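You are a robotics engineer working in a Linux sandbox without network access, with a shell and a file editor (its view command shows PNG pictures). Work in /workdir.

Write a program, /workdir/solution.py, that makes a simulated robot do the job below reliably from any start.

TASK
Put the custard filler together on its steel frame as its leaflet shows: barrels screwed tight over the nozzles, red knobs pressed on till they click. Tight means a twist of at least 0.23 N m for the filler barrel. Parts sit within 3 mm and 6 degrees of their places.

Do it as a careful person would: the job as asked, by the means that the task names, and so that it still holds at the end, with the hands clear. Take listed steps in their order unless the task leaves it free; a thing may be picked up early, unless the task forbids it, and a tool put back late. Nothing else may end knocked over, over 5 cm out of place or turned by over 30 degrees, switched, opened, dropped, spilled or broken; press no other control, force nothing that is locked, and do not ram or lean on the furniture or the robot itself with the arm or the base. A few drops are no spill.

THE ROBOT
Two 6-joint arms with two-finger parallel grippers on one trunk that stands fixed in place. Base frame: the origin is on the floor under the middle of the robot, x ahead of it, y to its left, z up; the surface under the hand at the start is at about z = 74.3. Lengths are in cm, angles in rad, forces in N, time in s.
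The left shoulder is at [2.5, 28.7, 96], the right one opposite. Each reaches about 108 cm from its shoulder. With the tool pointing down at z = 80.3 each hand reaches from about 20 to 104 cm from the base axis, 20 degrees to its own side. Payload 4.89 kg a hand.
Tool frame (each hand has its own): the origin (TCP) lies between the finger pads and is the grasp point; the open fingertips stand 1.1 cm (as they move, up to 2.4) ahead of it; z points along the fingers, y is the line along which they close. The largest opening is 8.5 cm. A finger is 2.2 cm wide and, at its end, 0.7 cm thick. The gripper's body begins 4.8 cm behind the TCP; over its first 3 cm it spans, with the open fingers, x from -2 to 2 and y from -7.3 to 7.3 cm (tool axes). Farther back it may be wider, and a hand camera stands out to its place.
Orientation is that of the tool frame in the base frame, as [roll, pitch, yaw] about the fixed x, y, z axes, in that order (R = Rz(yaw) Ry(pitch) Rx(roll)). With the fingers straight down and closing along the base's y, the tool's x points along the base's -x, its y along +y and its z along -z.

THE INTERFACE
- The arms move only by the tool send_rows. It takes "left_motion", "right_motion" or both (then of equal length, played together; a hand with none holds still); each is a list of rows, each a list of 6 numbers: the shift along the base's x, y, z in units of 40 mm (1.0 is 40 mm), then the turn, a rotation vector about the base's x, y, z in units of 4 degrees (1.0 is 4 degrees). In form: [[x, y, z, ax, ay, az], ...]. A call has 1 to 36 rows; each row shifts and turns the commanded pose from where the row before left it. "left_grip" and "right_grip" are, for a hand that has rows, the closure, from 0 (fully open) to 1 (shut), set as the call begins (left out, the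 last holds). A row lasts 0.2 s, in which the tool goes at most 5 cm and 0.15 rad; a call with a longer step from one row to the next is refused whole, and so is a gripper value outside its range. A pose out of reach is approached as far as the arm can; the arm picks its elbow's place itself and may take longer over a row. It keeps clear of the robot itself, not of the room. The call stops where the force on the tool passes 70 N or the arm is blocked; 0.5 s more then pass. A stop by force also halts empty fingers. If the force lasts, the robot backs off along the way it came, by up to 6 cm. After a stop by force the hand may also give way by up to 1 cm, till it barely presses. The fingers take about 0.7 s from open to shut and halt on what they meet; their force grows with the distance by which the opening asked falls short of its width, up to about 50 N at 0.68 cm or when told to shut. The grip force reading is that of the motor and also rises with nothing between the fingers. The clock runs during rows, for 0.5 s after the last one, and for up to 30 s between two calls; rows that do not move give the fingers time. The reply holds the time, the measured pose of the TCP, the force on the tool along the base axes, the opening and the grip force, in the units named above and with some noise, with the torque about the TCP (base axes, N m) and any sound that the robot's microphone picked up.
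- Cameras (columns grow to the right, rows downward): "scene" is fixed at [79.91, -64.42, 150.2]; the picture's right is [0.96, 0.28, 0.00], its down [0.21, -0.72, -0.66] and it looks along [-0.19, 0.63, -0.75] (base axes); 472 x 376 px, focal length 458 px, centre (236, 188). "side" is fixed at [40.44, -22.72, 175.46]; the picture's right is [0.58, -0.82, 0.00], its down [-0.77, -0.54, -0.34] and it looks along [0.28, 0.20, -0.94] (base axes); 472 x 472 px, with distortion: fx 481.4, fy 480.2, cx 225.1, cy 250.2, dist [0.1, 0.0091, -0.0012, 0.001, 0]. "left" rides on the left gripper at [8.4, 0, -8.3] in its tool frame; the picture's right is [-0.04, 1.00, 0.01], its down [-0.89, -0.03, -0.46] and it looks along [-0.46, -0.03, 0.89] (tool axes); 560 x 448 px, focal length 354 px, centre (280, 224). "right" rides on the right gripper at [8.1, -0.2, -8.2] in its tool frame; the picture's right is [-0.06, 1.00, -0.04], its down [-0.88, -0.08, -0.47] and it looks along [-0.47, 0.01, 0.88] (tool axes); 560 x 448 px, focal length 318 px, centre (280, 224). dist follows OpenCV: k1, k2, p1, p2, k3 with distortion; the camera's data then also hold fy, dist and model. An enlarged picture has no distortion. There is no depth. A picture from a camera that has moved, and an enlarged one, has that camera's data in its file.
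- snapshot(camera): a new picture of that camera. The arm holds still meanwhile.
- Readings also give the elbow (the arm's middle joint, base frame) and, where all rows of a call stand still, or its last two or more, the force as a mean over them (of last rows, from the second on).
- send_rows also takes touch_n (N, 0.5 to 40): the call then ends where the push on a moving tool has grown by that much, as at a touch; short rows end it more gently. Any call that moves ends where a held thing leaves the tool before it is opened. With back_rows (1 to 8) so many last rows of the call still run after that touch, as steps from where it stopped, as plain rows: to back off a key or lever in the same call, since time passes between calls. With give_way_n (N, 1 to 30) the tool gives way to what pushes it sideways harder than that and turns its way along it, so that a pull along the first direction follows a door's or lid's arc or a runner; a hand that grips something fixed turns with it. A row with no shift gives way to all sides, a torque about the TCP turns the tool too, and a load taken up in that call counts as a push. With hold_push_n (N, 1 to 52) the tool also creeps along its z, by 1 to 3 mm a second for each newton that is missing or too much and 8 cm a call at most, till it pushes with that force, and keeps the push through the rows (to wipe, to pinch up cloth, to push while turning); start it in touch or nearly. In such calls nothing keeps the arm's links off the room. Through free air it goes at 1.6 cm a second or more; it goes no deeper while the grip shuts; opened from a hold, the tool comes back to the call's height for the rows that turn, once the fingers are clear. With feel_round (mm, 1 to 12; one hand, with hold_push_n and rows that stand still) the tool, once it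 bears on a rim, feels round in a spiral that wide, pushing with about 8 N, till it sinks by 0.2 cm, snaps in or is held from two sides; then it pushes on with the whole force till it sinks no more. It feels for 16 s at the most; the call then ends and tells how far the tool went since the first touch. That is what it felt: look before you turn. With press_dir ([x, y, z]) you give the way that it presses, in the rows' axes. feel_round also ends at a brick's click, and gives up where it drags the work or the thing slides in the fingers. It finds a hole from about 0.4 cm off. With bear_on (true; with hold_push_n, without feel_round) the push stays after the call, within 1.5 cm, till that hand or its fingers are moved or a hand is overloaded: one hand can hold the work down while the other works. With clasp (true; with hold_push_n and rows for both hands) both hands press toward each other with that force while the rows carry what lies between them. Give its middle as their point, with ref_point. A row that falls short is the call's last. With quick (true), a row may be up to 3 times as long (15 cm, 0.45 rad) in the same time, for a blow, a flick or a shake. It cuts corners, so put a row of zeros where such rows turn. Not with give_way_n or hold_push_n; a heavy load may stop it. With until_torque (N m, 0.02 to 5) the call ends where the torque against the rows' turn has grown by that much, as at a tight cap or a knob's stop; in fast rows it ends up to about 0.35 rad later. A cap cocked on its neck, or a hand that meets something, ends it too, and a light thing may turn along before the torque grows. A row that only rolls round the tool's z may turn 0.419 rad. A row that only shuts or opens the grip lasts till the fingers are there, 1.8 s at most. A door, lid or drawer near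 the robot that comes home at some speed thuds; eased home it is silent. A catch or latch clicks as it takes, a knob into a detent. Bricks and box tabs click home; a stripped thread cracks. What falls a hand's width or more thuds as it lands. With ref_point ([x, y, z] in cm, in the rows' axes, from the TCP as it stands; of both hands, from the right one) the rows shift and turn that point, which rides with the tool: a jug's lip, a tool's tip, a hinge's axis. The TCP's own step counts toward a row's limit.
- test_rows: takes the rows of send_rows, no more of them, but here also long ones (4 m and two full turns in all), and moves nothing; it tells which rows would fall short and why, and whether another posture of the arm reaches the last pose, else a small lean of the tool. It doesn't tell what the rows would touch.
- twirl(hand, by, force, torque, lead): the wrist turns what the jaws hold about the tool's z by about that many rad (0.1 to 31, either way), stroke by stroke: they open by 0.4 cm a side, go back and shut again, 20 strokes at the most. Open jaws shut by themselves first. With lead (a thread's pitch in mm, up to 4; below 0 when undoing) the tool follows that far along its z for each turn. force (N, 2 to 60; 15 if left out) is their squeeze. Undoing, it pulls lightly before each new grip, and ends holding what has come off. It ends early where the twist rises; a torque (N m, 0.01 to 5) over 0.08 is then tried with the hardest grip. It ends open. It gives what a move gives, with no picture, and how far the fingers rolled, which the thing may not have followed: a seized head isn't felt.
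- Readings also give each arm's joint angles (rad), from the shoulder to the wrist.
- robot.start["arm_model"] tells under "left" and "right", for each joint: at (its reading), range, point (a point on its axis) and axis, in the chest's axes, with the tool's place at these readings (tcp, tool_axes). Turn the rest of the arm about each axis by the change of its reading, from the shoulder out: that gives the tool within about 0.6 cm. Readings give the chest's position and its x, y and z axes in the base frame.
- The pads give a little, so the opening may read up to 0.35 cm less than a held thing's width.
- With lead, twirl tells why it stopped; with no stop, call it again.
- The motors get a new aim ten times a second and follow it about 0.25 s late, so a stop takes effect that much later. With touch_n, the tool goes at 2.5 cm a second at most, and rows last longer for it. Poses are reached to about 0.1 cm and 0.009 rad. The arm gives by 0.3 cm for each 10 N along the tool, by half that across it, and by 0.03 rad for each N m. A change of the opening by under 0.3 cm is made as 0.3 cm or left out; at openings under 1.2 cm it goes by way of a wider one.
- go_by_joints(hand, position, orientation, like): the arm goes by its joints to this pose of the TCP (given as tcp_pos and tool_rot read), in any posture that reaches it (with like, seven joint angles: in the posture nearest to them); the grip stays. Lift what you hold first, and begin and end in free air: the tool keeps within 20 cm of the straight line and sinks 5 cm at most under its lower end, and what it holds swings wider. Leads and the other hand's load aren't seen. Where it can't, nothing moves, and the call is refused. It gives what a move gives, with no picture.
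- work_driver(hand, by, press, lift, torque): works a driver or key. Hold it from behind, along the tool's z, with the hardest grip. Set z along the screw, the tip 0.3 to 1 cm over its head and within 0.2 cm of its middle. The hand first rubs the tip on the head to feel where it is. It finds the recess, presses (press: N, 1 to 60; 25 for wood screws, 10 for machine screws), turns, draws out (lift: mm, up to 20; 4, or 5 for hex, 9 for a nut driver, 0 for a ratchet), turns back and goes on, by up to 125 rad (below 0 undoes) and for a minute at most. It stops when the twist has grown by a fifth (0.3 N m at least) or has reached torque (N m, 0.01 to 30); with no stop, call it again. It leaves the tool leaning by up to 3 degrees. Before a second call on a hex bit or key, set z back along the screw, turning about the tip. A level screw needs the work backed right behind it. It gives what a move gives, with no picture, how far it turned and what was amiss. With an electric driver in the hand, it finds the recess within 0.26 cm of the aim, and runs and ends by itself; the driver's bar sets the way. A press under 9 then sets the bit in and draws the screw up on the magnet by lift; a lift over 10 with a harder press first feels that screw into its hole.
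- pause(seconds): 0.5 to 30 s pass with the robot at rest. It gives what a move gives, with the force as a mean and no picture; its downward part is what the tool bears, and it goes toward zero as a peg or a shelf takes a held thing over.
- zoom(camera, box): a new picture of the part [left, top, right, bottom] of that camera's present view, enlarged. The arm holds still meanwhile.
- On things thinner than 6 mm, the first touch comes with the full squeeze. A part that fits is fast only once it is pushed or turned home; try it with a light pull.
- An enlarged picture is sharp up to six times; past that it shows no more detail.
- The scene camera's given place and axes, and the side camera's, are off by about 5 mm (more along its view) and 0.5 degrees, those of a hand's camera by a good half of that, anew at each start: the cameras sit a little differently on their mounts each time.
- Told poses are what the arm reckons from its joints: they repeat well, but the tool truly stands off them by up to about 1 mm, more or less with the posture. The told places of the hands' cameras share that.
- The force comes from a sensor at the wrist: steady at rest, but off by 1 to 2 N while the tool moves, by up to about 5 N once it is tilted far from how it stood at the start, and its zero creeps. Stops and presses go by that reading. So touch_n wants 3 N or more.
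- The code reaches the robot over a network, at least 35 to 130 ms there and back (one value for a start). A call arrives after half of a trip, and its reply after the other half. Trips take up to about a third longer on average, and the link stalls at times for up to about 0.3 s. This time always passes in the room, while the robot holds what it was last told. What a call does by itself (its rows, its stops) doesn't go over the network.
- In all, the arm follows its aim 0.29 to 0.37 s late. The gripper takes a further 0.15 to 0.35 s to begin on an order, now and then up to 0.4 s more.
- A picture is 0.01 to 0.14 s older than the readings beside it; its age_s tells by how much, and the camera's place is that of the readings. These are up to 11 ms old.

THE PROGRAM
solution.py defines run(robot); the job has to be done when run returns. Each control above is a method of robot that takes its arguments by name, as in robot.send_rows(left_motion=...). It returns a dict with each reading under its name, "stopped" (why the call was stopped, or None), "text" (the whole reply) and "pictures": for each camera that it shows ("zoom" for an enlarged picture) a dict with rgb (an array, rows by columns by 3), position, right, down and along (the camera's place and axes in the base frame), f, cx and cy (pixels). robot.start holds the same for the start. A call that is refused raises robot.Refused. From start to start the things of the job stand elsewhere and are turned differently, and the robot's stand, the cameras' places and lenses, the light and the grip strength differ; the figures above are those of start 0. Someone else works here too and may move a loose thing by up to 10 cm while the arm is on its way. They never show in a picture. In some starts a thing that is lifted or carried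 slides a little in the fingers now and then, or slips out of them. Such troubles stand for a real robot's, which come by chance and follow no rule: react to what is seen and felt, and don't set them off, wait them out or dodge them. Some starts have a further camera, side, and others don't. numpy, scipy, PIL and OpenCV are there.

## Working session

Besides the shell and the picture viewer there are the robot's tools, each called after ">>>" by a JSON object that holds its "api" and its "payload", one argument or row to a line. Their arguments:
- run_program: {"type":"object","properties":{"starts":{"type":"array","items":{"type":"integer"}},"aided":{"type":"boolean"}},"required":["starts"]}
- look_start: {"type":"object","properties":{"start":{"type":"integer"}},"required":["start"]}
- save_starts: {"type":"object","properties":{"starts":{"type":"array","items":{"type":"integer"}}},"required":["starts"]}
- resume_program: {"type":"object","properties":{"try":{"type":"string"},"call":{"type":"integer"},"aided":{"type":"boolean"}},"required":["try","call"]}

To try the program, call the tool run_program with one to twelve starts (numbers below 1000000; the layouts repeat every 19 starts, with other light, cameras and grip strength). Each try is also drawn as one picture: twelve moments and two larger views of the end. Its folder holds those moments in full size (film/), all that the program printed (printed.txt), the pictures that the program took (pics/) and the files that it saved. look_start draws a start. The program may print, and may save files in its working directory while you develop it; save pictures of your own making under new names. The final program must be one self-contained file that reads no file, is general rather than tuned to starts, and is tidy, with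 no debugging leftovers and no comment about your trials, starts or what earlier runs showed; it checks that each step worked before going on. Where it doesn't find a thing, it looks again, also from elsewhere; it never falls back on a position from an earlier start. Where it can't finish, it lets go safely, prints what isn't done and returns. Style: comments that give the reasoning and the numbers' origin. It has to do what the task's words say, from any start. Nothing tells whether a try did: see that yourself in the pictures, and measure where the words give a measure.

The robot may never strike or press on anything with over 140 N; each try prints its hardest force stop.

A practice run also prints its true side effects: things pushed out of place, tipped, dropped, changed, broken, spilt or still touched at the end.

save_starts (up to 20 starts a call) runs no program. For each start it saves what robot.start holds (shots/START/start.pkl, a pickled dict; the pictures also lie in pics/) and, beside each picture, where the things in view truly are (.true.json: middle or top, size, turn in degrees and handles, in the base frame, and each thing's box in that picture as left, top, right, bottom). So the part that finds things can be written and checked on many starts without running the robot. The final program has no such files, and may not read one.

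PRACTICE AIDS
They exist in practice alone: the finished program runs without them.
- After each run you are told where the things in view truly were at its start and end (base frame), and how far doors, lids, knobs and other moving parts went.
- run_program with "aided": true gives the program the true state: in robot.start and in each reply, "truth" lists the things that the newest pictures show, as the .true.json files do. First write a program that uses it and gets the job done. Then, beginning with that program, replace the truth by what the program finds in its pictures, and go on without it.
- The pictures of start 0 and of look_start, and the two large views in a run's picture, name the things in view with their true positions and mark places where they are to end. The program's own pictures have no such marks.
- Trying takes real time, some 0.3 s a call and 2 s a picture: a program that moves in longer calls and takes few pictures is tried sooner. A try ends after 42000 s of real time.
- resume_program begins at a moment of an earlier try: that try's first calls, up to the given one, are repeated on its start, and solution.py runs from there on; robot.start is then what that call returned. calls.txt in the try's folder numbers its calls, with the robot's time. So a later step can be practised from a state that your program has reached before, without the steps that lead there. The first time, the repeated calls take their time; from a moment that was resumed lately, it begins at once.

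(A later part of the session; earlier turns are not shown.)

```bash
cd /workdir && cat src/30_vision.py
```

```text
# ---------------------------------------------------------------------------------- vision

def camera_pose(picture):
    pose = shift(picture["position"])
    pose[:3, :3] = Rotation.from_matrix(
        np.c_[picture["right"], picture["down"], picture["along"]]).as_matrix()
    return pose


def sample(image, pixels):
    """The image at pixel places (... x 2); a pixel's middle lies at a half."""
    flat = np.asarray(pixels, np.float32).reshape(-1, 2) - np.float32(0.5)
    block = np.resize(flat, (len(flat) // 1000 + 1, 1000, 2))  # OpenCV limits a map's sides
    values = cv2.remap(image, block, None, cv2.INTER_LINEAR, borderMode=cv2.BORDER_REPLICATE)
    return values.reshape(block.size // 2, -1)[:len(flat)].reshape(pixels.shape[:-1] + image.shape[2:])


class Camera:
    """A camera that rides on an arm, or stands fixed."""

    def __init__(self, robot, name, world, arm=None):
        self.robot, self.name, self.world, self.arm = robot, name, world, arm
        picture = robot.start["pictures"][name]
        self.told_mount = np.linalg.inv(arm.told if arm else np.eye(4)) @ camera_pose(picture)
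        self.fix = np.eye(4)  # from the told pose to the true one
        self.focal, self.size = picture["f"], np.array(picture["rgb"].shape[1::-1], float)

    @property
    def mount(self):
        return self.told_mount @ self.fix

    def view(self, target, span):
        """A picture, enlarged so that it is `span` cm high at the target."""
        pose = self.arm.pose @ self.mount if self.arm else self.mount
        x, y, depth = carry(np.linalg.inv(pose), np.array([target]))[0]
        per_cm = self.focal / max(depth, 1)
        half = self.size / 2 * np.clip(per_cm * span / self.size[1], 1 / 6, 1)
        middle = np.clip(self.size / 2 + per_cm * np.array([x, y]), half, self.size - half)
        box = [int(v) for v in np.r_[middle - half, middle + half]]
        return View(self.robot.zoom(camera=self.name, box=box)["pictures"]["zoom"], self)


class View:
    """A picture, with what is needed to compare it with shapes."""

    def __init__(self, picture, camera):
        self.camera, self.told = camera, camera_pose(picture)
        self.focal, self.centre = picture["f"], np.array([picture["cx"], picture["cy"]])
        rgb = np.asarray(picture["rgb"], np.float32)
        self.size = np.array(rgb.shape[1::-1])
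        balls = np.vstack([arm.balls() for arm in camera.world.arms])
        self.robot_balls = balls[length(balls[:, :3] - self.eye) > balls[:, 3] + 1]
        # Logarithms make an edge's strength independent of exposure. Most of any picture
        # is grey bench or steel, so taking off the median takes off the colour cast.
        light = cv2.GaussianBlur(rgb, (0, 0), 0.8) + 20
        self.logs = np.log(light)
        self.logs -= np.median((self.logs - self.logs[..., 1:2])[::4, ::4], (0, 1))
        # Colours are made twice as strong, which sets a thing's outline off from mere shading.
        self.vivid = 2 * light - light.mean(2, keepdims=True)
        red, green, blue = cv2.split(self.logs)
        is_red, is_blue = np.float32(red - green > 0.4), np.float32(blue - red > 0.35)
        self.colours = {"red": is_red, "blue": is_blue, "plain": 1 - is_red - is_blue}
        dx, dy = (cv2.Scharr(self.logs, -1, i, 1 - i, scale=1 / 32) for i in (1, 0))
        tensor = np.stack([dx * dx - dy * dy, 2 * dx * dy, dx * dx + dy * dy], -1).mean(2)
        self.grain = max(0.003, np.sqrt(np.percentile(tensor[::4, ::4, 2], 40)))
        # Each pixel's edge direction as a doubled angle; of length 1 on a clear edge, 0 in grain.
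        tensor = cv2.GaussianBlur(tensor, (0, 0), 1.1)
        self.edges = tensor[..., :2] / (tensor[..., 2:] + np.float32(2.5 * self.grain) ** 2)

    @property
    def pose(self):
        offset = self.camera.arm.offset if self.camera.arm else np.zeros(3)
        return shift(offset) @ self.told @ self.camera.fix

    @property
    def eye(self):
        return self.pose[:3, 3]

    def project(self, points):
        pose = self.pose
        local = np.dot(points - pose[:3, 3], pose[:3, :3])
        return self.centre + self.focal * local[..., :2] / np.maximum(local[..., 2:], 0.01)

    def per_cm(self, point):
        return self.focal / length(point - self.eye)

    def contains(self, points):
        pixels = self.project(points)
        return np.all((pixels > 3) & (pixels < self.size - 3), -1)

    def normals(self, points, directions):
        along = unit(self.project(points + 0.01 * directions) - self.project(points))
        return along[:, ::-1] * [1, -1]

    def sees(self, points, solids):
        """Which points are in the picture, with neither the robot nor a known thing before them."""
        seen = self.contains(points)
        eye = self.eye
        rays, far = unit(eye - points), length(eye - points)
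        to_ball = self.robot_balls[:, None, :3] - points
        along = np.clip(np.sum(to_ball * rays, -1), 0.2, far)
        seen &= np.all(length(to_ball - along[..., None] * rays) > self.robot_balls[:, 3:] + 0.05, 0)
        for thing in solids:
            to_thing = thing.middle - points
            aside = length(to_thing - np.maximum(np.sum(to_thing * rays, -1), 0)[:, None] * rays)
            test = seen & (aside < thing.radius)
            if test.any():
                seen[test] = ~thing.shape.hides(thing.local(points[test]), thing.local(eye))
        return seen

    def edges_across(self, pixels, normals, reach, per_cm):
        """Along each pixel's normal, pixel by pixel: the edges' exact offsets and how clear they are."""
        offsets = np.arange(-int(reach) - 3, int(reach) + 4)
        line = pixels[:, None] + normals[:, None] * offsets[:, None]
        # Averaging over 3 mm of the edge brings a faint one out of the grain.
        sideways = np.multiply.outer(np.linspace(-0.15, 0.15, 5), normals[:, None, ::-1] * [1, -1])
        profile = sample(self.vivid, line + per_cm * sideways).mean(0)
        slope = np.sqrt(np.mean(np.square(profile[:, 2:] - profile[:, :-2]), -1)) / 2
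        before, here, after = slope[:, :-2], slope[:, 1:-1], slope[:, 2:]
        strength = here / profile[:, 2:-2].mean(-1) / self.grain
        aligned = np.sum(sample(self.edges, line[:, 2:-2]) * doubled(normals)[:, None], -1) > 0.2
        peak = (here >= before) & (here > after) & (strength > 1.5) & aligned
        place = offsets[2:-2] + peak * (after - before) / np.maximum(4 * here - 2 * (before + after), 1e-9)
        return place, peak * strength / (strength + 8)


def doubled(normals):
    x, y = normals.T
    return np.c_[x * x - y * y, 2 * x * y]


def sighted(thing, views, solids):
    """For each view that shows some of the thing: its visible edge points, their directions and share."""
    for view in views:
        if view.contains(thing.point(thing.shape.skin[::7])).any():
            points, directions = thing.outline(view.eye)
            # Edges under 3.5 pixels apart blur into one; only the one nearer the eye is kept.
            rays = unit(view.eye - points)
            across = unit(np.cross(directions, rays))
            aside, along, nearer = (axes @ points.T - np.sum(axes * points, 1)[:, None] for axes in
                                    (across, np.cross(rays, across), np.cross(across, directions)))
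            blurred = np.any((np.abs(aside) < 3.5 / view.per_cm(thing.middle))
                             & (np.abs(along) < thing.shape.step) & (nearer > 0.12), 1)
            seen = view.sees(points, solids) & ~blurred
            if seen.sum() >= 6:
                yield view, points[seen], directions[seen], seen.sum() / np.sum(~blurred)


def adjust(place, slack, views, solids, start=None):
    """Finds the values for which the outline of place(values) lies on the pictures' edges.

    slack is each value's likely size. Without a start, a first round tries 3000 sets of values,
    because the least-squares rounds would cling to whatever edges happen to lie nearest.
    """
    slack = np.array(slack, float)
    values, free = np.zeros(len(slack)) if start is None else start, np.flatnonzero(slack)
    for round_, reach in enumerate([1.2] * (start is None) + [0.2, 0.15, 0.11, 0.08, 0.07]):
        thing = place(values * slack)
        if round_ in (0, 1, 3):
            sights = [(view, thing.local(points), directions @ thing.pose[:3, :3])
                      for view, points, directions, _ in sighted(thing, views, solids)]
        if not sights:
            break
        nudged = []
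        for index in free:
            other = place((values + 0.01 * (np.arange(len(slack)) == index)) * slack)
            nudged.append([view.project(other.point(local)) for view, local, _ in sights])
        thing = place(values * slack)
        draw = np.random.default_rng(0)
        trials = draw.normal(size=(3000, len(free))) * draw.uniform(0, 1.3, (3000, 1))
        votes, normal_matrix, pull = 1e-9, np.eye(len(free)), -values[free]
        for (view, local, directions), *others in zip(sights, *nudged):
            points, per_cm = thing.point(local), view.per_cm(thing.middle)
            pixels = view.project(points)
            normals = view.normals(points, directions @ thing.pose[:3, :3].T)
            slopes = np.sum((np.array(others) - pixels) * normals, -1) / 0.01
            span, rows = max(reach * per_cm, 2.0), np.arange(len(points))
            offsets, clear = view.edges_across(pixels, normals, span, per_cm)
            if reach > 1:
                blur = 0.5 + 0.06 * per_cm
                field = np.pad(gaussian_filter1d(clear, blur) * blur, ((0, 0), (1, 1)))
                columns = np.clip(trials @ slopes + field.shape[1] / 2, 0, field.shape[1] - 1)
                votes = votes + field[rows, columns.astype(int)].sum(1)
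                continue
            best = rows, np.argmax(clear * np.exp(-1.5 * (offsets / span) ** 2), 1)
            # A point is trusted to 0.5 mm and half a pixel; far misses are other things' edges.
            weights = clear[best] / (1 + (2 * offsets[best] / span) ** 2) ** 2 / (0.05 * per_cm + 0.5) ** 2
            normal_matrix = normal_matrix + (slopes * weights) @ slopes.T
            pull = pull + (slopes * weights) @ offsets[best]
        if reach > 1:
            values[free] = trials[np.argmax(votes * (1 - 0.03 * length(trials)))]
        else:
            values[free] += np.linalg.solve(normal_matrix, pull)
    return place(values * slack)


def fit(thing, views, solids, shifts, turns=(0, 0, 0), basis=None, growth=0.0):
    """The thing moved onto its edges, by about that many cm along and degrees about basis' axes."""
    basis = shift(thing.middle) if basis is None else basis
    within = np.linalg.inv(basis) @ thing.pose

    def place(values):
        pose = basis @ shift(values[:3]) @ turn(values[3:6]) @ within
        return Thing(thing.kind, pose, thing.scale + values[6])

    return adjust(place, np.r_[shifts, np.radians(turns), growth], views, solids)


def likeness(thing, views, solids):
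    """The share of its outline and colours that the pictures bear out; None if it is mostly hidden."""
    hits, colours, most = [], {}, 0
    for view, points, directions, share in sighted(thing, views, solids):
        pixels, normals = view.project(points), view.normals(points, directions)
        per_cm = view.per_cm(thing.middle)
        near = 0.8 + 0.06 * per_cm
        offsets, clear = view.edges_across(pixels, normals, near, per_cm)
        hits.extend(np.any((clear > 0) & (np.abs(offsets) < near), 1))
        most = max(most, share)
        for colour, marks in thing.shape.marks.items():
            marks = thing.point(marks[~thing.shape.hides(marks, thing.local(view.eye))])
            shown = sample(view.colours[colour], view.project(marks))[view.sees(marks, solids)]
            colours.setdefault(colour, [1]).extend(shown)
    if most < 0.35:
        return None
    return np.mean(hits) * np.prod([min(1, 1.25 * np.mean(shown)) for shown in colours.values()])


def matches(models, spots, view):
    """Where in a view a thing may lie, as (score, thing): one of its models shifted onto a spot."""
    def swept(image, points, shifts):
        """The image's values at the points (columns) for each shift (rows); zero outside it."""
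        x, y, z = shifts.T[:, :, None] + np.float32((points - eye) @ to_pixels).T[:, None]
        return cv2.remap(image, x / z, y / z, cv2.INTER_NEAREST)

    eye, (cx, cy) = view.eye, view.centre - 0.5
    to_pixels = view.pose[:3, :3] @ [[view.focal, 0, 0], [0, view.focal, 0], [cx, cy, 1]]
    spots = spots[view.contains(spots)]
    # Only spots near the thing's colour, or for a grey thing near an edge, are worth trying.
    bright = [colour for colour in models[0].shape.marks if colour != "plain"]
    for mask, near in [(view.colours[c], 4.0) for c in bright] or [(length(view.edges) > 0.8, 1.6)]:
        apart = cv2.distanceTransform(np.uint8(mask == 0), cv2.DIST_L2, 3)
        spots = spots[sample(apart, view.project(spots + models[0].middle)) < near * view.per_cm(spots)]
    edges = np.dstack([view.edges, np.ones_like(view.edges[..., 0])])
    # Within a tile of 12 cm a thing is seen from much the same side.
    tiles = np.floor(spots[:, 0] / 12) * 100 + np.floor(spots[:, 1] / 12)
    found = []
    for here in (spots[tiles == tile] for tile in np.unique(tiles)):
        centre = here.mean(0)
        shifts = np.float32((here - centre) @ to_pixels)
        for model in models:
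            thing, left = model.moved(shift(centre)), np.arange(len(here))
            for colour in bright:
                marks = thing.point(thing.shape.marks[colour])
                left = left[swept(view.colours[colour], marks, shifts).mean(1) > 0.3]
            points, directions = thing.sketch(eye)
            a, b = doubled(view.normals(points, directions)).T
            weights = np.float32([[a, b, 0 * a], [0 * a, 0 * a, 1 + 0 * a]]).T
            # A few points weed out most spots before all of them are tried.
            for count in (min(16, len(points)), len(points)):
                if len(left):
                    values = swept(edges, points[:count], shifts[left]).reshape(len(left), -1)
                    total, inside = (values @ weights[:count].reshape(-1, 2)).T
                    scores = total / (0.75 * inside + 0.25 * count)
                    left, scores = left[scores > 0.2], scores[scores > 0.2]
            while len(left):
                best = here[left[np.argmax(scores)]]
                found.append((scores.max(), model.moved(shift(best))))
                others = length(here[left] - best) > 1.5
                left, scores = left[others], scores[others]
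    return found


def dark_discs(view, around, reach):
    """Points level with `around` where the view shows a dark disc of a bore's size."""
    cell = 0.15
    axis = np.arange(-reach, reach, cell)
    plane = around + np.stack(np.broadcast_arrays(axis[:, None], axis, 0), -1)
    light = sample(view.logs.max(2), view.project(plane))
    dx, dy = np.mgrid[-10:11, -10:11] * cell
    radius, angle = np.hypot(dx, dy), np.arctan2(dy, dx)
    bore = (radius > 0.45) & (radius < 0.8)  # wider than the push bar's holes
    rims = [(radius > 1.0) & (radius < 1.35) & (np.cos(angle - k * np.pi / 3) > 0.85) for k in range(6)]
    depth = np.min([cv2.filter2D(light, -1, rim / rim.sum() - bore / bore.sum()) for rim in rims], 0)
    return plane[(depth > 0.1) & (depth == cv2.dilate(depth, np.ones((15, 15), np.uint8)))]


def find_frame(view, around):
    """The frame's rough pose from its three bores, taken to be as high as `around`; or None."""
    discs = dark_discs(view, around, 36)
    best, frame = 0.5, None
    for right, left in itertools.permutations(discs, 2):
        middle, (x, y, _) = (right + left) / 2, (left - right) / (2 * PITCH)
        scale = np.hypot(x, y)
        if y > 0 and 0.85 < scale < 1.18 and length(discs - middle).min() < 0.4:
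            guess = Thing("frame", shift(middle - BOSS_TOP * scale * UP)
                          @ yawed(np.degrees(np.arctan2(-x, y))), scale)
            guess = fit(guess, [view], [], (0.3, 0.3, 0.5), (1, 1, 1))
            score = likeness(guess, [view], []) or 0
            if score > best:
                best, frame = score, guess.at(shift(guess.pose[:3, 3]) @ yawed(guess.yaw))
    return frame


def calibrate(frame, views):
    """Fits the frame's pose and scale together with the errors of the cameras and arms."""
    cameras = list(dict.fromkeys(view.camera for view in views))
    # The errors that the robot's data sheet names: 3 mm and 0.3 degrees for a hand's camera,
    # 5 mm and 0.5 degrees for the fixed one, 1 mm for an arm.
    slack = np.concatenate([[1, 1, 1, 2, 0.04]] + [
        np.repeat([0.3, 0.005, 0.05] if camera.arm else [0.5, 0.009, 0], 3) for camera in cameras])

    def place(values):
        for camera, (off, turned, arm_off) in zip(cameras, values[5:].reshape(-1, 3, 3)):
            camera.fix = shift(off) @ turn(turned)
            if camera.arm:
                camera.arm.offset = arm_off
        return Thing("frame", frame.pose @ shift(values[:3]) @ yawed(values[3]), frame.scale + values[4])

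    # The bores can't be mistaken for anything near them, so they give the edges' fit its start.
    pairs = []
    for view, bore in itertools.product(views, frame.shape.centres + BOSS_TOP * UP):
        pairs += [(view, bore, view.project(disc)) for disc in dark_discs(view, frame.point(bore), 4)
                  if length(disc - frame.point(bore)) < 2.5]

    def misses(values):
        moved = place(values * slack)
        return np.concatenate([0.5 * values] + [
            (view.project(moved.point(bore)) - pixel) / view.per_cm(moved.middle) / 0.1
            for view, bore, pixel in pairs])

    start = least_squares(misses, np.zeros(len(slack)), loss="soft_l1").x
    return adjust(place, slack, views, [], start)
```

```bash
cd /workdir && cat src/35_world.py; cat dev/hook.py dev/build.sh dev/e5.py dev/off.py
```

```text
# ------------------------------------------------------------------------------------- map

# The frame is bolted to the bench, so the bench's front edge and the two walls keep their
# distances from it. In the frame's axes: x away from the robot, y along the seats to the left.
BENCH_FRONT, BACK_WALL, SIDE_WALL = -40.5, 39.0, 46.0
# Right of this stands another job's kit, which the hands only pass at a height.
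OTHER_JOB, OTHER_JOB_HEIGHT = -49.0, 27.0

# For each kind, in the order of the search (large things first, since they hide small ones):
# how many there are, its usual ways to rest and the ways after a fall, each as (tilt, height).
KINDS = {
    "rack": (1, [(0, 0), (90, 0)], []),
    "bar": (1, [(0, 1.4), (0, 0)], [(90, 0)]),
    "barrel": (3, [(93, 0)], [(0, 0), (180, 0)]),
    "rest": (1, [(0, 0)], []),
    "mould": (6, [(0, 0)], []),
    "piston": (3, [(0, 0)], [(90, 0)]),
    "nozzle": (3, [(0, 0)], [(77, 0), (180, 0)]),
    "knob": (3, [(0, 0)], [(90, 0), (129, 0), (180, 0)]),
}
PARTS = ("nozzle", "barrel", "piston", "bar", "knob")
SURE = 0.8  # a likeness that clutter never reaches


def least_likeness(thing):
    """Clutter can match half of a grey thing's outline, but it seldom has the right colour too."""
    return 0.45 if set(thing.shape.marks) - {"plain"} else 0.57


class World:
    """The map: the frame, the room around it, and the things seen on the bench."""

    def __init__(self):
        self.frame = None
        self.things, self.arms = [], []
        # Until the survey is done, anything up to a standing piston's height may be anywhere.
        self.unknown_height = 11.0

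    @property
    def bench(self):
        return self.frame.pose[2, 3]

    def spot(self, x, y, z=0.0):
        return carry(self.frame.pose, np.array([[x, y, z]], float))[0]

    def on_bench(self, points):
        """Base points in the frame's axes."""
        return (points - self.frame.pose[:3, 3]) @ self.frame.pose[:3, :3]

    def loose(self, kind):
        return [thing for thing in self.things if thing.kind == kind and thing.seat is None]

    def solids(self, but=()):
        return [thing for thing in [self.frame] + self.things if thing and thing not in but]

    def room(self, centres, radii, solids, within=1.5):
        """The free space round each ball; values over `within` are only lower bounds."""
        if self.frame is None:
            return np.full(centres.shape[:-1], within)
        x, y, z = np.moveaxis(self.on_bench(centres), -1, 0)
        # The walls get 1 cm more, since their distance is known no better than that.
        free = np.minimum(np.minimum(BACK_WALL - x, SIDE_WALL - y) - 1.0, z - self.unknown_height)
        free = np.minimum(free, np.max([BENCH_FRONT - x, y - OTHER_JOB, z - OTHER_JOB_HEIGHT], 0))
        flat, margin = centres.reshape(-1, 3), np.max(radii) + within
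        low, high = flat.min(0), flat.max(0)
        for thing in solids:
            if length(thing.middle - np.clip(thing.middle, low, high)) < thing.radius + margin:
                free = np.minimum(free, thing.distance(centres, radii + within))
        return free - radii

    def refit(self, thing, views):
        """A resting thing moved onto its edges in the views, and its likeness there."""
        solids = self.solids(but=[thing])
        views = [view for view in views if view.contains(thing.skin[::5]).any()]
        views = sorted(views, key=lambda view: -view.per_cm(thing.middle)
                       * view.sees(thing.skin[::5], solids).mean() ** 2)[:4]
        upright = bool(thing.shape.bands) and abs(thing.axis[2]) > 0.999
        found = fit(thing, views, solids, (0.4, 0.4, 0.03), (0, 0, 0 if upright else 20 / thing.radius),
                    growth={"mould": 0.04, "leaflet": 0.015}.get(thing.kind, 0))  # these have their own scales
        score = likeness(found, views, solids)
        if score and thing.kind in PARTS and not upright and len(views) > 1:
            # It may lie on or against something, which only several views can tell.
            leaning = fit(found, views, solids, (0.2, 0.2, 0.4), [25 / thing.radius] * 3)
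            leaning_score = likeness(leaning, views, solids) or 0
            if leaning_score > score + 0.08 and leaning.skin[:, 2].min() > self.bench - 0.2:
                return leaning, leaning_score - 0.08
        return found, score

    def models(self, kind, ways):
        """The kind in each way to rest, at yaws so close that its ends lie within 0.3 cm of one."""
        model = Thing(kind, np.eye(4), self.frame.scale)
        return [model.resting(yawed(yaw) @ pitched(tilt), height * model.scale)
                for tilt, height in ways
                for yaw in np.arange(0, 180 if model.shape.boxes else 360 if tilt % 180 else 1,
                                     np.degrees(0.6 / model.radius))]

    def search(self, models, spots, views, wanted):
        """Puts up to `wanted` things like the models on the map, the best borne out first."""
        guesses = [match for view in views for match in matches(models, spots, view)]
        goal, tried, doubtful = len(self.things) + wanted, [], []

        def has_room(thing):
            return len(self.things) < goal and not any(thing.overlaps(other) for other in self.solids())

        for _, guess in sorted(guesses, key=lambda match: -match[0])[:600]:
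            # A fit can settle on the wrong edges, so each place gets up to three tries.
            if sum(length(guess.middle - middle) < 0.8 for middle in tried) < 3:
                if len(doubtful) < 12 + 3 * wanted and has_room(guess):
                    tried.append(guess.middle)
                    thing, score = self.refit(guess, views)
                    if score and score > SURE and has_room(thing):
                        self.things.append(thing)
                    elif score:
                        doubtful.append((score, thing))
        for score, thing in sorted(doubtful, key=lambda pair: -pair[0]):
            if score > least_likeness(thing) and has_room(thing):
                self.things.append(thing)

    def missing(self, kind):
        return KINDS[kind][0] - sum(thing.kind == kind for thing in self.things)

    def find_leaflet(self, views):
        """Maps the leaflet, which leans back by 30 degrees somewhere behind the frame."""
        spots = carry(self.frame.pose, grid(np.arange(10, 28, 0.35), np.arange(-16, 16, 0.35), [0.56]))
        models = [Thing("leaflet", yawed(self.frame.yaw + yaw) @ pitched(30), scale)
                  for yaw, scale in grid(np.arange(-9, 10, 1.5), np.arange(0.9, 1.11, 0.025))]
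        self.search(models, spots, views, 1)

    def find_missing(self, views, fallen=False):
        """Searches the views for whatever the map lacks."""
        spots = carry(self.frame.pose, grid(np.arange(BENCH_FRONT, BACK_WALL, 0.35),
                                            np.arange(OTHER_JOB, SIDE_WALL, 0.35), [0]))
        for kind, (_, usual, unusual) in KINDS.items():
            if self.missing(kind):
                self.search(self.models(kind, usual + unusual * fallen), spots, views, self.missing(kind))


# ---- development hook (not part of the final program)
import pickle as _pk, time as _time, traceback as _tb
np.set_printoptions(precision=2, suppress=True, linewidth=200)
_VIEWS = []; _TAG = ['']; _LAST = {}
_vinit = View.__init__
def _vnew(self, picture, arm):
    _vinit(self, picture, arm)
    self.n = _LAST.get('n')
    w = arm.world
    _VIEWS.append(dict(n=self.n, tag=_TAG[0], who=[f.name for f in _tb.extract_stack()[-6:-2]], hand=arm.name, width=arm.width, mount=arm.mount, fix=arm.camera_fix.copy(), offset=arm.offset.copy(),
        pic={k: v for k, v in picture.items() if k != 'rgb'}, truth=_LAST.get('truth'), held=arm.held and (arm.held.kind, arm.held.pose.copy()),
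        frame=w.frame and (w.frame.pose.copy(), w.frame.scale), things=[(t.kind, t.pose.copy(), t.scale, t.seat) for t in w.things]))
View.__init__ = _vnew
class _Spy:
    def __init__(s, robot):
        s._r = robot; s.start = robot.start; s.Refused = robot.Refused; s.log = open('trace.txt', 'w'); s.n = 0; s.t = {}
    def __getattr__(s, name):
        def call(**k):
            t = _time.time(); s.n += 1
            try: r = getattr(s._r, name)(**k)
            except s.Refused as e:
                s.log.write(f'{s.n} {name} REFUSED {e}\n'); raise
            s.t[name] = s.t.get(name, 0) + _time.time() - t
            _LAST.update(n=s.n, truth=r.get('truth'))
            hand = k.get('hand') or k.get('camera') or ('left' if 'left_motion' in k else 'right')
            extra = [l for l in r['text'].split('\n') if not l.startswith(('left_', 'right_', 'chest', 'time_s')) and 'joints allow' not in l]
            args = {a: (len(v) if 'motion' in a else round(v, 2) if isinstance(v, float) else v) for a, v in k.items()}
            state = ' '.join(str(r.get(x, '')) for x in ['time_s'] + [hand + '_' + x for x in ('tcp_pos', 'width', 'grasp_force', 'contact_force', 'ft_torque')])
            who = '/'.join(f.name for f in _tb.extract_stack()[-5:-1] if f.name not in ('send', '_vnew'))
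            s.log.write(f'{s.n} {who} {name} {args} {state} {extra}\n'); s.log.flush()
            return r
        return call
_run = run
def run(robot):
    spy = _Spy(robot); t = _time.time()
    try: _run(spy)
    finally:
        _pk.dump(_VIEWS, open('views.pkl', 'wb'))
        print('real', round(_time.time() - t), 'cpu', round(_time.process_time()), {k: round(v) for k, v in spy.t.items()}, 'views', len(_VIEWS))
#!/bin/bash
# build.sh [extra files]: development build with hook
cd /workdir; cat src/*.py "$@" dev/hook.py > solution.py; python3 -c "import solution"

def run(robot):
    world = World()
    left, right = Arm(robot, 'left', world), Arm(robot, 'right', world)
    left.other, right.other = right, left
    around = np.array([72, (left.pose[1, 3] + right.pose[1, 3]) / 2 + 3, 80.5])
    right.park()
    left.look_at(around, 55, unit(np.array([.45, 0, -1])), 0)
    world.frame = find_frame(left.view(around, 48), around, 80.5)
    print(world.frame.pose[:3, 3], world.frame.scale)
    world.things = [Thing('leaflet', world.frame.pose @ shift([15, -2, 0]) @ pitched(30), 1.25)]
    yaw = np.degrees(np.arctan2(world.frame.pose[1, 0], world.frame.pose[0, 0]))
    top = world.spot(0, 0, 6.2)
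    for arm, ys in ((left, (38, 19, 0)), (right, (-19, -38))):
        for heading, (x, y), dist in ((0, (.1, 0), 36), (0, (.7, .3), 26), (60, (0, .6), 25), (130, (-.3, .1), 26), (-60, (.3, -.6), 25), (-130, (.1, -.1), 26)):
            _TAG[0] = 'cal'
            try: arm.look_at(top, dist, world.frame.pose[:3, :3] @ [x, y, -1], yaw + heading)
            except Setback as e: print(e); continue
            arm.view(top, 21)
        for k, y in enumerate(ys):
            for x in (-17, 10)[::1 if k % 2 else -1]:
                _TAG[0] = 'survey'
                try: arm.look_at(world.spot(x, y), 46, -UP, yaw)
                except Setback as e: print(e); continue
                arm.view(world.spot(x, y), 42)
"""offline replay of saved views"""
import sys,glob,pickle,time,os,numpy as np,cv2
from PIL import Image
np.set_printoptions(precision=2,suppress=True,linewidth=200)
exec(compile(''.join(open(f).read() for f in sorted(glob.glob('/workdir/src/*.py'))),'/workdir/solution.py','exec'))
NAMES={'push bar':'bar','steel nozzle':'nozzle','white piston':'piston','filler barrel':'barrel','red knob':'knob','nozzle rack':'rack','bar rest':'rest','small nylon mould':'mould'}
class O: pass
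def load(d):
    meta=pickle.load(open(d+'/views.pkl','rb')); fs=sorted(glob.glob(d+'/pics/*zoom.png'),key=lambda f:int(os.path.basename(f).split('_')[0]))
    world=World(); cams={}; views=[]
    fake=O(); world.arms=[fake]
    for n in('left','right','scene'):
        c=O(); c.name=n; c.world=world; c.fix=np.eye(4); c.arm=None
        if n!='scene': c.arm=O(); c.arm.offset=np.zeros(3)
        cams[n]=c
    for m,f in zip(meta,fs):
        pic=dict(m['pic'],rgb=np.array(Image.open(f).convert('RGB')))
        if 'balls' in m: B=m['balls']
        else:
            b=hand_balls(m['width']); B=np.c_[carry(camera_pose(pic)@np.linalg.inv(m['mount']),b[:,:3]),b[:,3]]
        fake.balls=lambda:B
        v=View(pic,cams[m['hand']]); v.meta=m; v.rgb=pic['rgb']; v.tag=m['tag']; views.append(v)
    T={}
    for m in meta:
        for t in m['truth'] or []:
            if t['name'] in NAMES: T[(t['name'],tuple(np.round(np.array(t['centre'])/2)))]=t
    return world,cams,views,list(T.values())
def draw(view,things,solids=(),k=2,crop=None):
    im=cv2.resize(view.rgb,None,fx=k,fy=k,interpolation=cv2.INTER_CUBIC)
    for t in things:
        for _,p,dd,_ in sighted(t,[view],[s for s in solids if s is not t]):
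            px,n=view.project(p),view.normals(p,dd); near=.8+.06*view.per_cm(t.middle); mi,cl=view.edges_across(px,n,near,view.per_cm(t.middle)); ok=((cl>0)&(abs(mi)<near)).any(1)
            for q,o in zip(px,ok): cv2.circle(im,(int((q[0]*k-.5)*16),int((q[1]*k-.5)*16)),14,(0,255,0) if o else (255,0,255),-1,cv2.LINE_AA,4)
    if crop:
        c=view.project(things[0].middle)*k; h=crop*view.per_cm(things[0].middle)*k
        im=cv2.resize(cv2.getRectSubPix(im,(int(h),int(h)),tuple(map(float,c))),(500,500),interpolation=cv2.INTER_CUBIC)
    return im
def mont(ims,n,out='m1'):
    h=max(i.shape[0] for i in ims);w=max(i.shape[1] for i in ims)
    M=np.zeros((h*((len(ims)+n-1)//n),w*n,3),np.uint8)
    for j,i in enumerate(ims): M[j//n*h:j//n*h+i.shape[0],j%n*w:j%n*w+i.shape[1]]=i
    Image.fromarray(M).save(f'/workdir/pics/{out}.png')
RUNS=['/workdir/runs/008_start0']+sorted(glob.glob('/workdir/runs/009_*'))+sorted(glob.glob('/workdir/runs/010_*'))
def rough(views):
    v=views[0]; P=v.pose; ray=P[:3,:3]@np.r_[(v.size/2-v.centre)/v.focal,1]
    return find_frame(v,P[:3,3]+ray*(80.5-P[2,3])/ray[2])
def loadcal(d):
    world,cams,views,T=load(d); P,s,C=pickle.load(open('/workdir/dev/cal/'+os.path.basename(d),'rb'))
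    world.frame=Thing('frame',P,s)
    for n,(f,o) in C.items():
        cams[n].fix=f
        if cams[n].arm: cams[n].arm.offset=o
    return world,cams,views,T
def truething(t,scale):
    k=NAMES[t['name']]; R=yawed(t['yaw'])@pitched(t['tilt']) if k=='barrel' else yawed(t['yaw']-90*(k in('bar','rest')))
    return Thing(k,shift(t['centre'])@R@shift(-SHAPES[k].middle*scale),scale)
def loadmap(d):
    world,cams,views,T=loadcal(d); world.things=[Thing(*x) for x in pickle.load(open('/workdir/dev/cal/map_'+os.path.basename(d),'rb'))[1:]]
    return world,cams,views,T
```

View /workdir/start0/pics/000_scene.png

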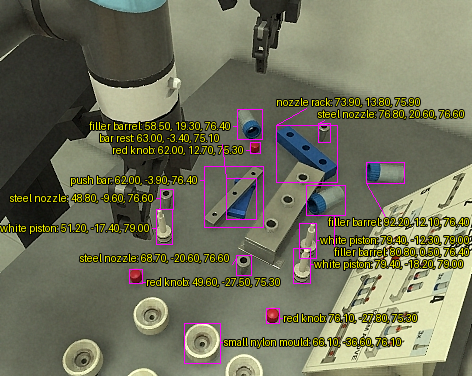

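```bash
cd /workdir && cat dev/t5.py dev/par.sh dev/t1.py dev/base.py dev/e3.py dev/log.sh; ls runs pics; cat runs/010_start10/printed.txt | head -60; tail -5 runs/010_start10/trace.txt
```

```text
from off import *
sel=[RUNS[int(i)] for i in sys.argv[3:]] or RUNS
LOG=[]
_r=World.refit
def rf(self,t,v):
    a=_r(self,t,v); LOG.append(a); return a
World.refit=rf
for d in sel[int(sys.argv[1])::2]:
    world,cams,views,T=loadcal(d); t=time.time(); LOG.clear()
    V=[v for v in views if v.tag!='cal']
    world.find_leaflet(V); world.find_missing(V,sys.argv[2]=='1'); s=f"{d[-3:]} {time.time()-t:.0f}s"
    for k in ['leaflet']+list(KINDS):
        got=[x for x in world.things if x.kind==k]; tr=[np.array(x['centre']) for x in T if NAMES[x['name']]==k]
        sc=[b for a,b in LOG if a in got]; rej=[b for a,b in LOG if a.kind==k and b and not any(a.overlaps(g) for g in got)]
        err=max([min(length(g.middle-c) for c in tr) for g in got]+[0]) if tr and k!='mould' else 0
        s+=f" |{k[:3]}{len(got)} {min(sc+[1])*100:.0f}/{max(rej+[0])*100:.0f}"+(f" e{err:.1f}" if err>.2 else '')
        if k=='leaflet' and got: s+=f" {world.on_bench(got[0].pose[:3,3])[:2].round(1)} {got[0].yaw-world.frame.yaw:.1f}"
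    print(s,flush=True)
    pickle.dump([(x.kind,x.pose,x.scale) for x in world.solids()],open('/workdir/dev/cal/map_'+os.path.basename(d),'wb'))
    if d==sel[0]: mont([draw(v,world.things,world.solids(),k=1) for v in V[:1]+V[4:9]],3)
#!/bin/bash
cd /workdir/dev; export OMP_NUM_THREADS=1 OPENBLAS_NUM_THREADS=1; s=$1; shift; (python3 $s 0 "$@" > /tmp/a.txt 2>&1 &  python3 $s 1 "$@" > /tmp/b.txt 2>&1; wait); cat /tmp/a.txt /tmp/b.txt
from off import *
for d in RUNS[int(sys.argv[1])::2]:
    world,cams,views,T=load(d); t=time.time()
    fr=rough(views)
    fr=calibrate(fr,views)
    kn=[t for t in T if t['name']=='red knob'][0]; bar=[t for t in T if t['name']=='push bar'][0]
    print(f"{d[-3:]} s {fr.scale:.4f} bar {max(bar['size'])/fr.scale:.2f} tab {kn['foot_top_z'][0]-fr.pose[2,3]:.2f} off {cams['right'].arm.offset-cams['left'].arm.offset} like {likeness(fr,views,[]):.2f} min {min(likeness(fr,[v],[]) for v in views if v.tag=='cal'):.2f}",round(time.time()-t,1),flush=True)
    pickle.dump((fr.pose,fr.scale,{n:(c.fix,c.arm and c.arm.offset) for n,c in cams.items()}),open('/workdir/dev/cal/'+os.path.basename(d),'wb'))
if sys.argv[1]=='0':
  for n in NAMES: print([t for t in T if t['name']==n][:1])
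import numpy as np, cv2, pickle
from scipy.spatial.transform import Rotation as Rot
from PIL import Image
np.set_printoptions(precision=3,suppress=True,linewidth=200)
DOWN=np.diag([-1.,1,-1])
def rv(v): return Rot.from_rotvec(v).as_matrix()
def Rz(d): return rv([0,0,np.radians(d)])
def Ry(d): return rv([0,np.radians(d),0])
def Rx(d): return rv([np.radians(d),0,0])
class Arm:
    def __init__(s,robot,name):
        s.robot,s.n=robot,name; s.take(robot.start if name+'_tcp_pos' in robot.start else robot.pause(seconds=.5))
        s.cp=np.array([8.3,0,-8.3]); s.cR=np.array([[0,1,0],[-.885,0,-.465],[-.465,0,.885]]).T
        if name in robot.start.get('pictures',{}): s.mount(robot.start['pictures'][name])
        else: s.mount(robot.snapshot(camera=name)['pictures'][name])
    def mount(s,p):
        s.f=p['f']; s.cp=s.R.T@(p['position']-s.p); s.cR=s.R.T@np.c_[p['right'],p['down'],p['along']]
    def take(s,r):
        s.r=r; s.p=np.array(r[s.n+'_tcp_pos']); s.R=Rot.from_euler('xyz',r[s.n+'_tool_rot']).as_matrix()
        s.w=r[s.n+'_width']; s.F=np.array(r[s.n+'_contact_force']); s.T=np.array(r[s.n+'_ft_torque']); return r
    def say(s,tag=''):
        r=s.r
        extra=[l for l in r['text'].split('\n') if not l.startswith(('left_','right_','chest','time_s','stopped in')) and 'joints allow' not in l]
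        print(tag,'t',r['time_s'],s.n,s.p,'rot',np.degrees(Rot.from_matrix(s.R@DOWN.T).as_rotvec()).round(2),'w',s.w,'g',r[s.n+'_grasp_force'],'F',s.F,'T',s.T,r['stopped'],extra)
    def rows(s,rows,grip=None,**k):
        k[s.n+'_motion']=[list(map(float,x)) for x in rows]
        if grip is not None: k[s.n+'_grip']=float(grip)
        return s.take(s.robot.send_rows(**k))
    def move(s,p,R=None,step=4.,ang=8.,grip=None,still=0,**k):
        R=s.R if R is None else R
        d=np.array(p)-s.p; w=np.degrees(Rot.from_matrix(R@s.R.T).as_rotvec())
        n=int(min(36-still,max(1,np.ceil(np.linalg.norm(d)/step),np.ceil(np.linalg.norm(w)/ang))))
        return s.rows([np.r_[d/4/n,w/4/n]]*n+[np.zeros(6)]*still,grip,**k)
    def by(s,d,**k): return s.move(s.p+np.array(d),**k)
    def grip(s,w): return s.rows([np.zeros(6)],np.clip(1-w/8.5,0,1))
    def shot(s,X=None,span=None):
        if X is None:
            r=s.robot.snapshot(camera=s.n); p=r['pictures'][s.n]
        else:
            c=s.cR.T@(s.R.T@(np.array(X)-s.p)-s.cp); u,v=280+s.f*c[0]/c[2],224+s.f*c[1]/c[2]
            h=np.clip(s.f*span/c[2],75,448)/2; w=h*1.25
            u=np.clip(u,w,560-w); v=np.clip(v,h,448-h)
            r=s.robot.zoom(camera=s.n,box=[int(u-w),int(v-h),int(u+w),int(v+h)]); p=r['pictures']['zoom']
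        if s.n+'_tcp_pos' in r: s.take(r)
        p=dict(p); p['tp']=s.p.copy(); p['tR']=s.R.copy(); p['hand']=s.n; p['truth']=r.get('truth')
        return p
    def aim(s,X,R,dist,px=(280,190)):
        d=s.cR@np.array([(px[0]-280)/s.f,(px[1]-224)/s.f,1]); d/=np.linalg.norm(d)
        return np.array(X)-R@(s.cp+d*dist)
def save(p,name):
    Image.fromarray(p['rgb']).save(name+'.png'); pickle.dump({k:v for k,v in p.items() if k!='rgb'},open(name+'.pkl','wb'))
def fixed_zoom(robot,cam,P,X,span):
    c=np.c_[P['right'],P['down'],P['along']].T@(np.array(X)-P['position']); H,W=P['rgb'].shape[:2]
    u,v=P['cx']+P['f']*c[0]/c[2],P['cy']+P['f']*c[1]/c[2]; h=np.clip(P['f']*span/c[2],H/8,H)/2; w=h*W/H
    u=np.clip(u,w,W-w); v=np.clip(v,h,H-h)
    r=robot.zoom(camera=cam,box=[int(u-w),int(v-h),int(u+w),int(v+h)]); p=dict(r['pictures']['zoom']); p['truth']=r.get('truth'); return p
Z=np.array([0,0,1.]); TB=74.35
C=np.array([73.47,-5.34,80.55])
def run(robot):
    A=Arm(robot,'right')
    def tr(n,near):
        t=robot.snapshot(camera='scene')['truth']+robot.snapshot(camera='right')['truth']
        t=min([x for x in t if x['name']==n],key=lambda x:np.linalg.norm(np.array(x['centre'][:2])-near[:2])); print('   TRUTH',t)
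    P=np.array([51.196,-17.441,TB+5.7+2.4])
    A.move(P+12*Z,DOWN,grip=1-4/8.5); A.move(P,DOWN,step=1.5); A.grip(0); A.say('gripped')
    A.by(16*Z,step=2); save(A.shot(A.p-4*Z,10),'a_pis')
    G=np.r_[C[:2],86.9+8.1]
    A.move(G+.7*Z,DOWN,step=2.5,still=2); A.say('over'); save(A.shot(A.p-7*Z,8),'b_pis')
    for k in range(14):
        A.rows([[0,0,-.45/4/2,0,0,0]]*2,touch_n=25); A.say('in')
        if A.r['stopped']: break
    tr('white piston',C)
    A.grip(4); A.by(8*Z); save(A.shot(C+7*Z,10),'c_pis'); tr('white piston',C)
    P=np.array([49.635,-27.521,TB+.35+2.4])
    A.move(P+20*Z,DOWN); A.move(P,DOWN,step=2); A.grip(0); A.say('gripped')
    A.by(21*Z); save(A.shot(A.p-2*Z,6),'d_knob')
    G=np.r_[C[:2],90.9+2.75]
    A.move(G+.5*Z,DOWN,step=2.5,still=2); A.say('over'); save(A.shot(A.p-3*Z,6),'e_knob')
    for k in range(12):
        A.rows([[0,0,-.25/4/2,0,0,0]]*2); A.say('in')
        if A.r['stopped'] or A.F[2]>45: break
    tr('red knob',C)
    A.grip(4); A.by(5*Z); tr('red knob',C); tr('white piston',C); save(A.shot(C+9*Z,8),'f_knob')
    print(' '*2000)
#!/bin/bash
d=$(ls -d /workdir/runs/* | tail -1); echo $d; sed 's/"[a-z]* joints allow[^"]*"//' $d/printed.txt | grep -v "^ *$" | cut -c1-${1:-330}
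pics:
a.png
b.png
m1.png
m_scene0.png
m_scene1.png
m_side0.png
m_side1.png

runs:
002_start0
003_start0
004_start0
005_start0
006_start0
007_start0
008_start0
009_start1
009_start2
009_start3
009_start4
009_start5
009_start6
009_start7
009_start8
009_start9
010_start10
010_start11
010_start12
010_start13
010_start14
010_start15
010_start16
010_start17
010_start18
010_start20
010_start23
010_start27
[64.9  16.02 74.3 ] 1.0
real 69 cpu 2 {'test_rows': 4, 'send_rows': 53, 'zoom': 11} views 23
69 run/look_at/go send_rows {'right_motion': 10} 94.0 [55.87, -22.65, 110.33] 8.51 0.0 [-0.2, 0.4, -1.0] [-0.09, -0.01, 0.03] []
70 <module>/run/run/view zoom {'camera': 'right', 'box': [71, 0, 486, 332]}       ['1.35 times; it has an f, cx and cy of its own']
71 run/look_at/go/can_follow test_rows {'right_motion': 8}       ['every row is in reach']
72 run/look_at/go send_rows {'right_motion': 11} 97.1 [78.43, -23.77, 110.71] 8.51 0.0 [-0.2, 0.5, -0.8] [-0.1, -0.04, 0.02] []
73 <module>/run/run/view zoom {'camera': 'right', 'box': [72, 0, 487, 332]}       ['1.35 times; it has an f, cx and cy of its own']
```

```bash
cd /workdir && sed -i "s/V=\[v for v in views if v.tag!='cal'\]/V=views/" dev/t5.py && time dev/par.sh t5.py 0; sed 's/"[a-z]* joints allow[^"]*"//' runs/006_start0/printed.txt | grep -v "^ *$" | cut -c1-200 | sed -n 12,36p
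```

```text
rt0 30s |lea1 100/0 [16.8 -7.1] -0.3 |rac1 93/0 |bar1 97/0 |bar3 69/32 |res1 69/0 e0.3 |mou6 79/32 |pis3 90/0 |noz3 93/0 |kno3 84/0
rt2 21s |lea1 100/0 [17.3 -2.9] 3.6 |rac1 98/0 |bar1 98/0 |bar3 70/46 |res0 100/17 |mou1 89/36 |pis3 83/0 |noz3 87/0 |kno3 92/0
rt4 20s |lea1 100/0 [17.9  5.3] 0.7 |rac1 98/0 |bar1 94/0 |bar3 83/0 |res1 76/43 e0.2 |mou3 73/56 |pis2 86/34 |noz3 95/0 |kno3 85/0
rt6 30s |lea1 100/0 [17.7  4.8] 0.9 |rac1 100/0 |bar1 98/0 |bar3 75/46 |res0 100/41 |mou6 73/28 |pis3 82/0 |noz3 83/0 |kno3 94/0
rt8 24s |lea1 86/0 [15.7 -1.6] 1.7 |rac1 98/0 |bar1 99/0 |bar3 57/42 e0.2 |res1 76/45 |mou2 83/39 |pis3 85/0 |noz3 86/0 |kno3 94/0 e0.2
t10 25s |lea1 98/0 [19.  -1.3] 0.6 |rac1 99/0 |bar1 98/0 |bar3 80/0 |res1 84/0 |mou6 63/23 |pis3 88/0 |noz3 76/27 |kno3 92/0
/workdir/solution.py:861: RuntimeWarning: divide by zero encountered in divide
t12 31s |lea1 100/0 [17.8  0. ] 3.1 |rac1 98/0 |bar1 98/0 |bar3 81/0 |res1 57/28 |mou6 77/40 |pis3 91/0 |noz3 84/0 |kno3 92/0
t14 26s |lea1 100/0 [16.7 -1.7] 5.2 |rac1 99/0 |bar1 96/0 |bar3 70/35 |res1 73/40 |mou6 87/0 |pis3 90/0 |noz3 90/0 |kno3 81/0
t16 24s |lea1 100/0 [18.1 -0.6] 1.0 |rac1 96/0 |bar1 99/57 |bar3 83/0 |res1 85/0 |mou6 81/0 |pis3 90/0 |noz3 87/22 |kno3 90/0
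t18 27s |lea1 99/0 [16.8 -0.5] -0.8 |rac1 97/0 |bar1 88/0 |bar3 77/47 |res1 67/29 e0.3 |mou6 82/0 |pis3 84/18 |noz3 92/0 |kno3 79/0
t23 27s |lea1 99/0 [17.9  5.3] 0.7 |rac1 98/0 |bar1 94/0 |bar3 79/46 |res1 75/51 |mou6 83/0 |pis3 88/43 |noz3 88/0 |kno3 86/0
rt1 22s |lea1 99/0 [18.3  2.3] -0.5 |rac1 96/0 |bar1 99/0 |bar3 75/71 |res1 75/28 |mou1 86/54 |pis3 83/0 |noz3 83/0 |kno3 84/0
/workdir/solution.py:861: RuntimeWarning: divide by zero encountered in divide
rt3 21s |lea1 97/0 [18.2  5.4] -0.8 |rac1 98/0 |bar1 99/0 |bar3 72/46 |res0 100/27 |mou3 75/31 |pis3 83/35 |noz3 93/0 |kno3 92/0
rt5 22s |lea1 97/0 [19.3 -0.4] 0.0 |rac1 89/0 |bar1 98/0 |bar3 76/49 |res1 65/54 e0.5 |mou0 100/38 |pis3 86/32 |noz3 87/0 |kno3 86/0
rt7 23s |lea1 99/0 [17.3 -1.2] -3.5 |rac1 98/0 |bar1 98/0 |bar3 77/45 |res0 100/7 |mou3 83/44 |pis3 85/0 |noz3 88/0 |kno3 92/0
rt9 21s |lea1 99/0 [18.3 -0.6] -1.6 |rac1 98/0 |bar1 99/0 |bar3 80/50 |res1 68/34 e0.3 |mou2 78/41 |pis3 93/0 |noz3 94/0 |kno3 96/0
t11 26s |lea1 98/0 [18.3 -0. ] 0.0 |rac1 94/0 |bar1 99/0 |bar3 74/36 |res1 69/63 e0.5 |mou6 88/0 |pis3 94/0 |noz3 88/0 |kno3 91/0
t13 30s |lea1 89/0 [18.3 -8.7] 0.4 |rac1 99/0 |bar1 97/0 |bar3 83/0 |res1 52/39 e0.5 |mou6 64/50 |pis3 94/0 |noz3 82/0 |kno3 94/0
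t15 23s |lea1 96/0 [18.5  4.8] -1.1 |rac1 97/0 |bar1 97/41 |bar3 81/0 |res1 75/30 e0.3 |mou6 82/0 |pis3 93/0 |noz3 83/0 |kno3 87/0
t17 26s |lea1 100/0 [17.2 -7.1] 3.5 |rac1 97/0 |bar1 98/0 |bar3 79/52 |res1 54/29 e0.4 |mou6 80/0 |pis3 86/27 |noz3 81/0 |kno3 90/0
t20 29s |lea1 97/0 [18.2  2.3] -0.5 |rac1 93/0 |bar1 99/0 |bar3 71/65 |res1 90/0 |mou6 72/48 |pis3 85/0 |noz3 84/0 |kno3 89/0
t27 29s |lea1 97/78 [15.8 -3. ] 1.7 |rac1 98/0 |bar1 98/0 |bar3 71/42 |res1 78/47 |mou6 88/0 |pis3 92/0 |noz3 93/0 |kno3 91/0
in t 183.6 right [73.51 -5.33 91.33] rot [-0.09  0.11 -0.09] w 1.29 g 49.6 F [-0.2  0.2  0.5] T [ 0.   -0.06 -0.01] None []
in t 184.7 right [73.51 -5.33 90.95] rot [-0.09  0.11 -0.09] w 1.29 g 49.8 F [ 0.  -0.4  0.2] T [ 0.06 -0.02 -0.02] None []
in t 185.8 right [73.51 -5.34 90.43] rot [-0.09  0.11 -0.09] w 1.29 g 50.0 F [-0.6 -0.6  0.6] T [ 0.07 -0.05  0.  ] None []
in t 186.9 right [73.52 -5.33 90.02] rot [-0.09  0.11 -0.09] w 1.29 g 49.7 F [ 0.2 -0.2  0.1] T [ 0.03  0.02 -0.01] None []
in t 188.0 right [73.52 -5.3  89.8 ] rot [-0.21  0.11 -0.09] w 1.29 g 50.1 F [-0.8 -0.2  4.4] T [-0.01  0.01 -0.01] None []
   TRUTH {'name': 'white piston', 'centre': [73.5, -5.3, 86.3], 'size': [3.0, 3.0, 9.3], 'yaw': -41.0, 'tilt': 0, 'foot_top_z': [81.7, 91.0]}
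   TRUTH {'name': 'white piston', 'centre': [73.5, -5.3, 86.3], 'size': [3.0, 3.0, 9.3], 'yaw': -41.0, 'tilt': 0, 'foot_top_z': [81.7, 91.0]}
gripped t 198.4 right [ 49.63 -27.49  77.13] rot [0.09 0.11 0.43] w 2.24 g 49.9 F [-0.3 -0.3  0.9] T [ 0.04 -0.04 -0.01] None []
over t 204.5 right [73.42 -5.36 94.2 ] rot [ 0.03 -0.23 -0.09] w 2.24 g 49.5 F [-0.8  0.   0. ] T [ 0.01 -0.12 -0.02] None []
in t 205.8 right [73.43 -5.37 93.99] rot [ 0.03 -0.23 -0.09] w 2.24 g 49.6 F [-0.1 -0.2 -0.1] T [ 0.02 -0.03 -0.01] None []
in t 206.9 right [73.42 -5.38 93.7 ] rot [ 0.03 -0.23 -0.09] w 2.24 g 49.9 F [ 0.1 -0.5  0.1] T [ 0.07  0.01 -0.02] None []
in t 208.0 right [73.4  -5.39 93.52] rot [ 0.03 -0.11 -0.09] w 2.24 g 49.6 F [-0.8 -0.3  0.1] T [ 0.05 -0.12  0.  ] None []
in t 209.1 right [73.42 -5.38 93.29] rot [ 0.03 -0.23 -0.09] w 2.24 g 49.7 F [-0.7  0.2  0.2] T [-0.03 -0.11 -0.02] None []
in t 210.2 right [73.44 -5.35 93.07] rot [ 0.09 -0.23 -0.09] w 2.24 g 49.6 F [0.  0.1 3. ] T [ 0.03 -0.06  0.  ] None []
in t 211.3 right [73.45 -5.34 93.06] rot [ 0.09 -0.29 -0.09] w 2.24 g 49.7 F [-0.4  0.   6.6] T [ 0.02 -0.05  0.  ] None []
in t 212.4 right [73.47 -5.31 92.96] rot [ 0.09 -0.23 -0.09] w 2.24 g 49.6 F [-1.2 -0.1  9.1] T [ 0.04 -0.04  0.  ] None ['heard: snap']
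in t 213.5 right [73.49 -5.31 92.96] rot [ 0.09 -0.23 -0.09] w 2.24 g 49.4 F [-1.8 -1.  13. ] T [0.04 0.03 0.01] None []
in t 214.6 right [73.49 -5.31 92.96] rot [ 0.09 -0.29 -0.09] w 2.24 g 49.8 F [-2.4 -0.7 18.1] T [-0.05  0.06  0.  ] None []
in t 215.7 right [73.48 -5.31 92.95] rot [ 0.09 -0.52 -0.09] w 2.24 g 49.3 F [-1.5 -0.9 21.7] T [-0.02  0.06  0.  ] None []
in t 216.8 right [73.49 -5.31 92.95] rot [ 0.09 -0.63 -0.09] w 2.24 g 50.4 F [-2.9 -1.1 27.1] T [-0.05  0.04 -0.01] None []
in t 217.8 right [73.49 -5.31 92.95] rot [ 0.09 -0.69 -0.09] w 2.24 g 49.5 F [-3.2 -1.5 30.9] T [-0.05  0.   -0.01] None []
   TRUTH {'name': 'red knob', 'centre': [73.5, -5.3, 91.2], 'size': [2.3, 2.3, 2.0], 'yaw': -71.0, 'tilt': 0, 'foot_top_z': [90.2, 92.1]}
   TRUTH {'name': 'red knob', 'centre': [73.5, -5.3, 91.2], 'size': [2.3, 2.3, 2.0], 'yaw': -71.0, 'tilt': 0, 'foot_top_z': [90.2, 92.1]}
   TRUTH {'name': 'white piston', 'centre': [73.5, -5.3, 86.3], 'size': [3.0, 3.0, 9.3], 'yaw': -41.0, 'tilt': 0, 'foot_top_z': [81.7, 91.0]}
real	4m56.036s
user	9m31.305s
sys	0m1.284s
```

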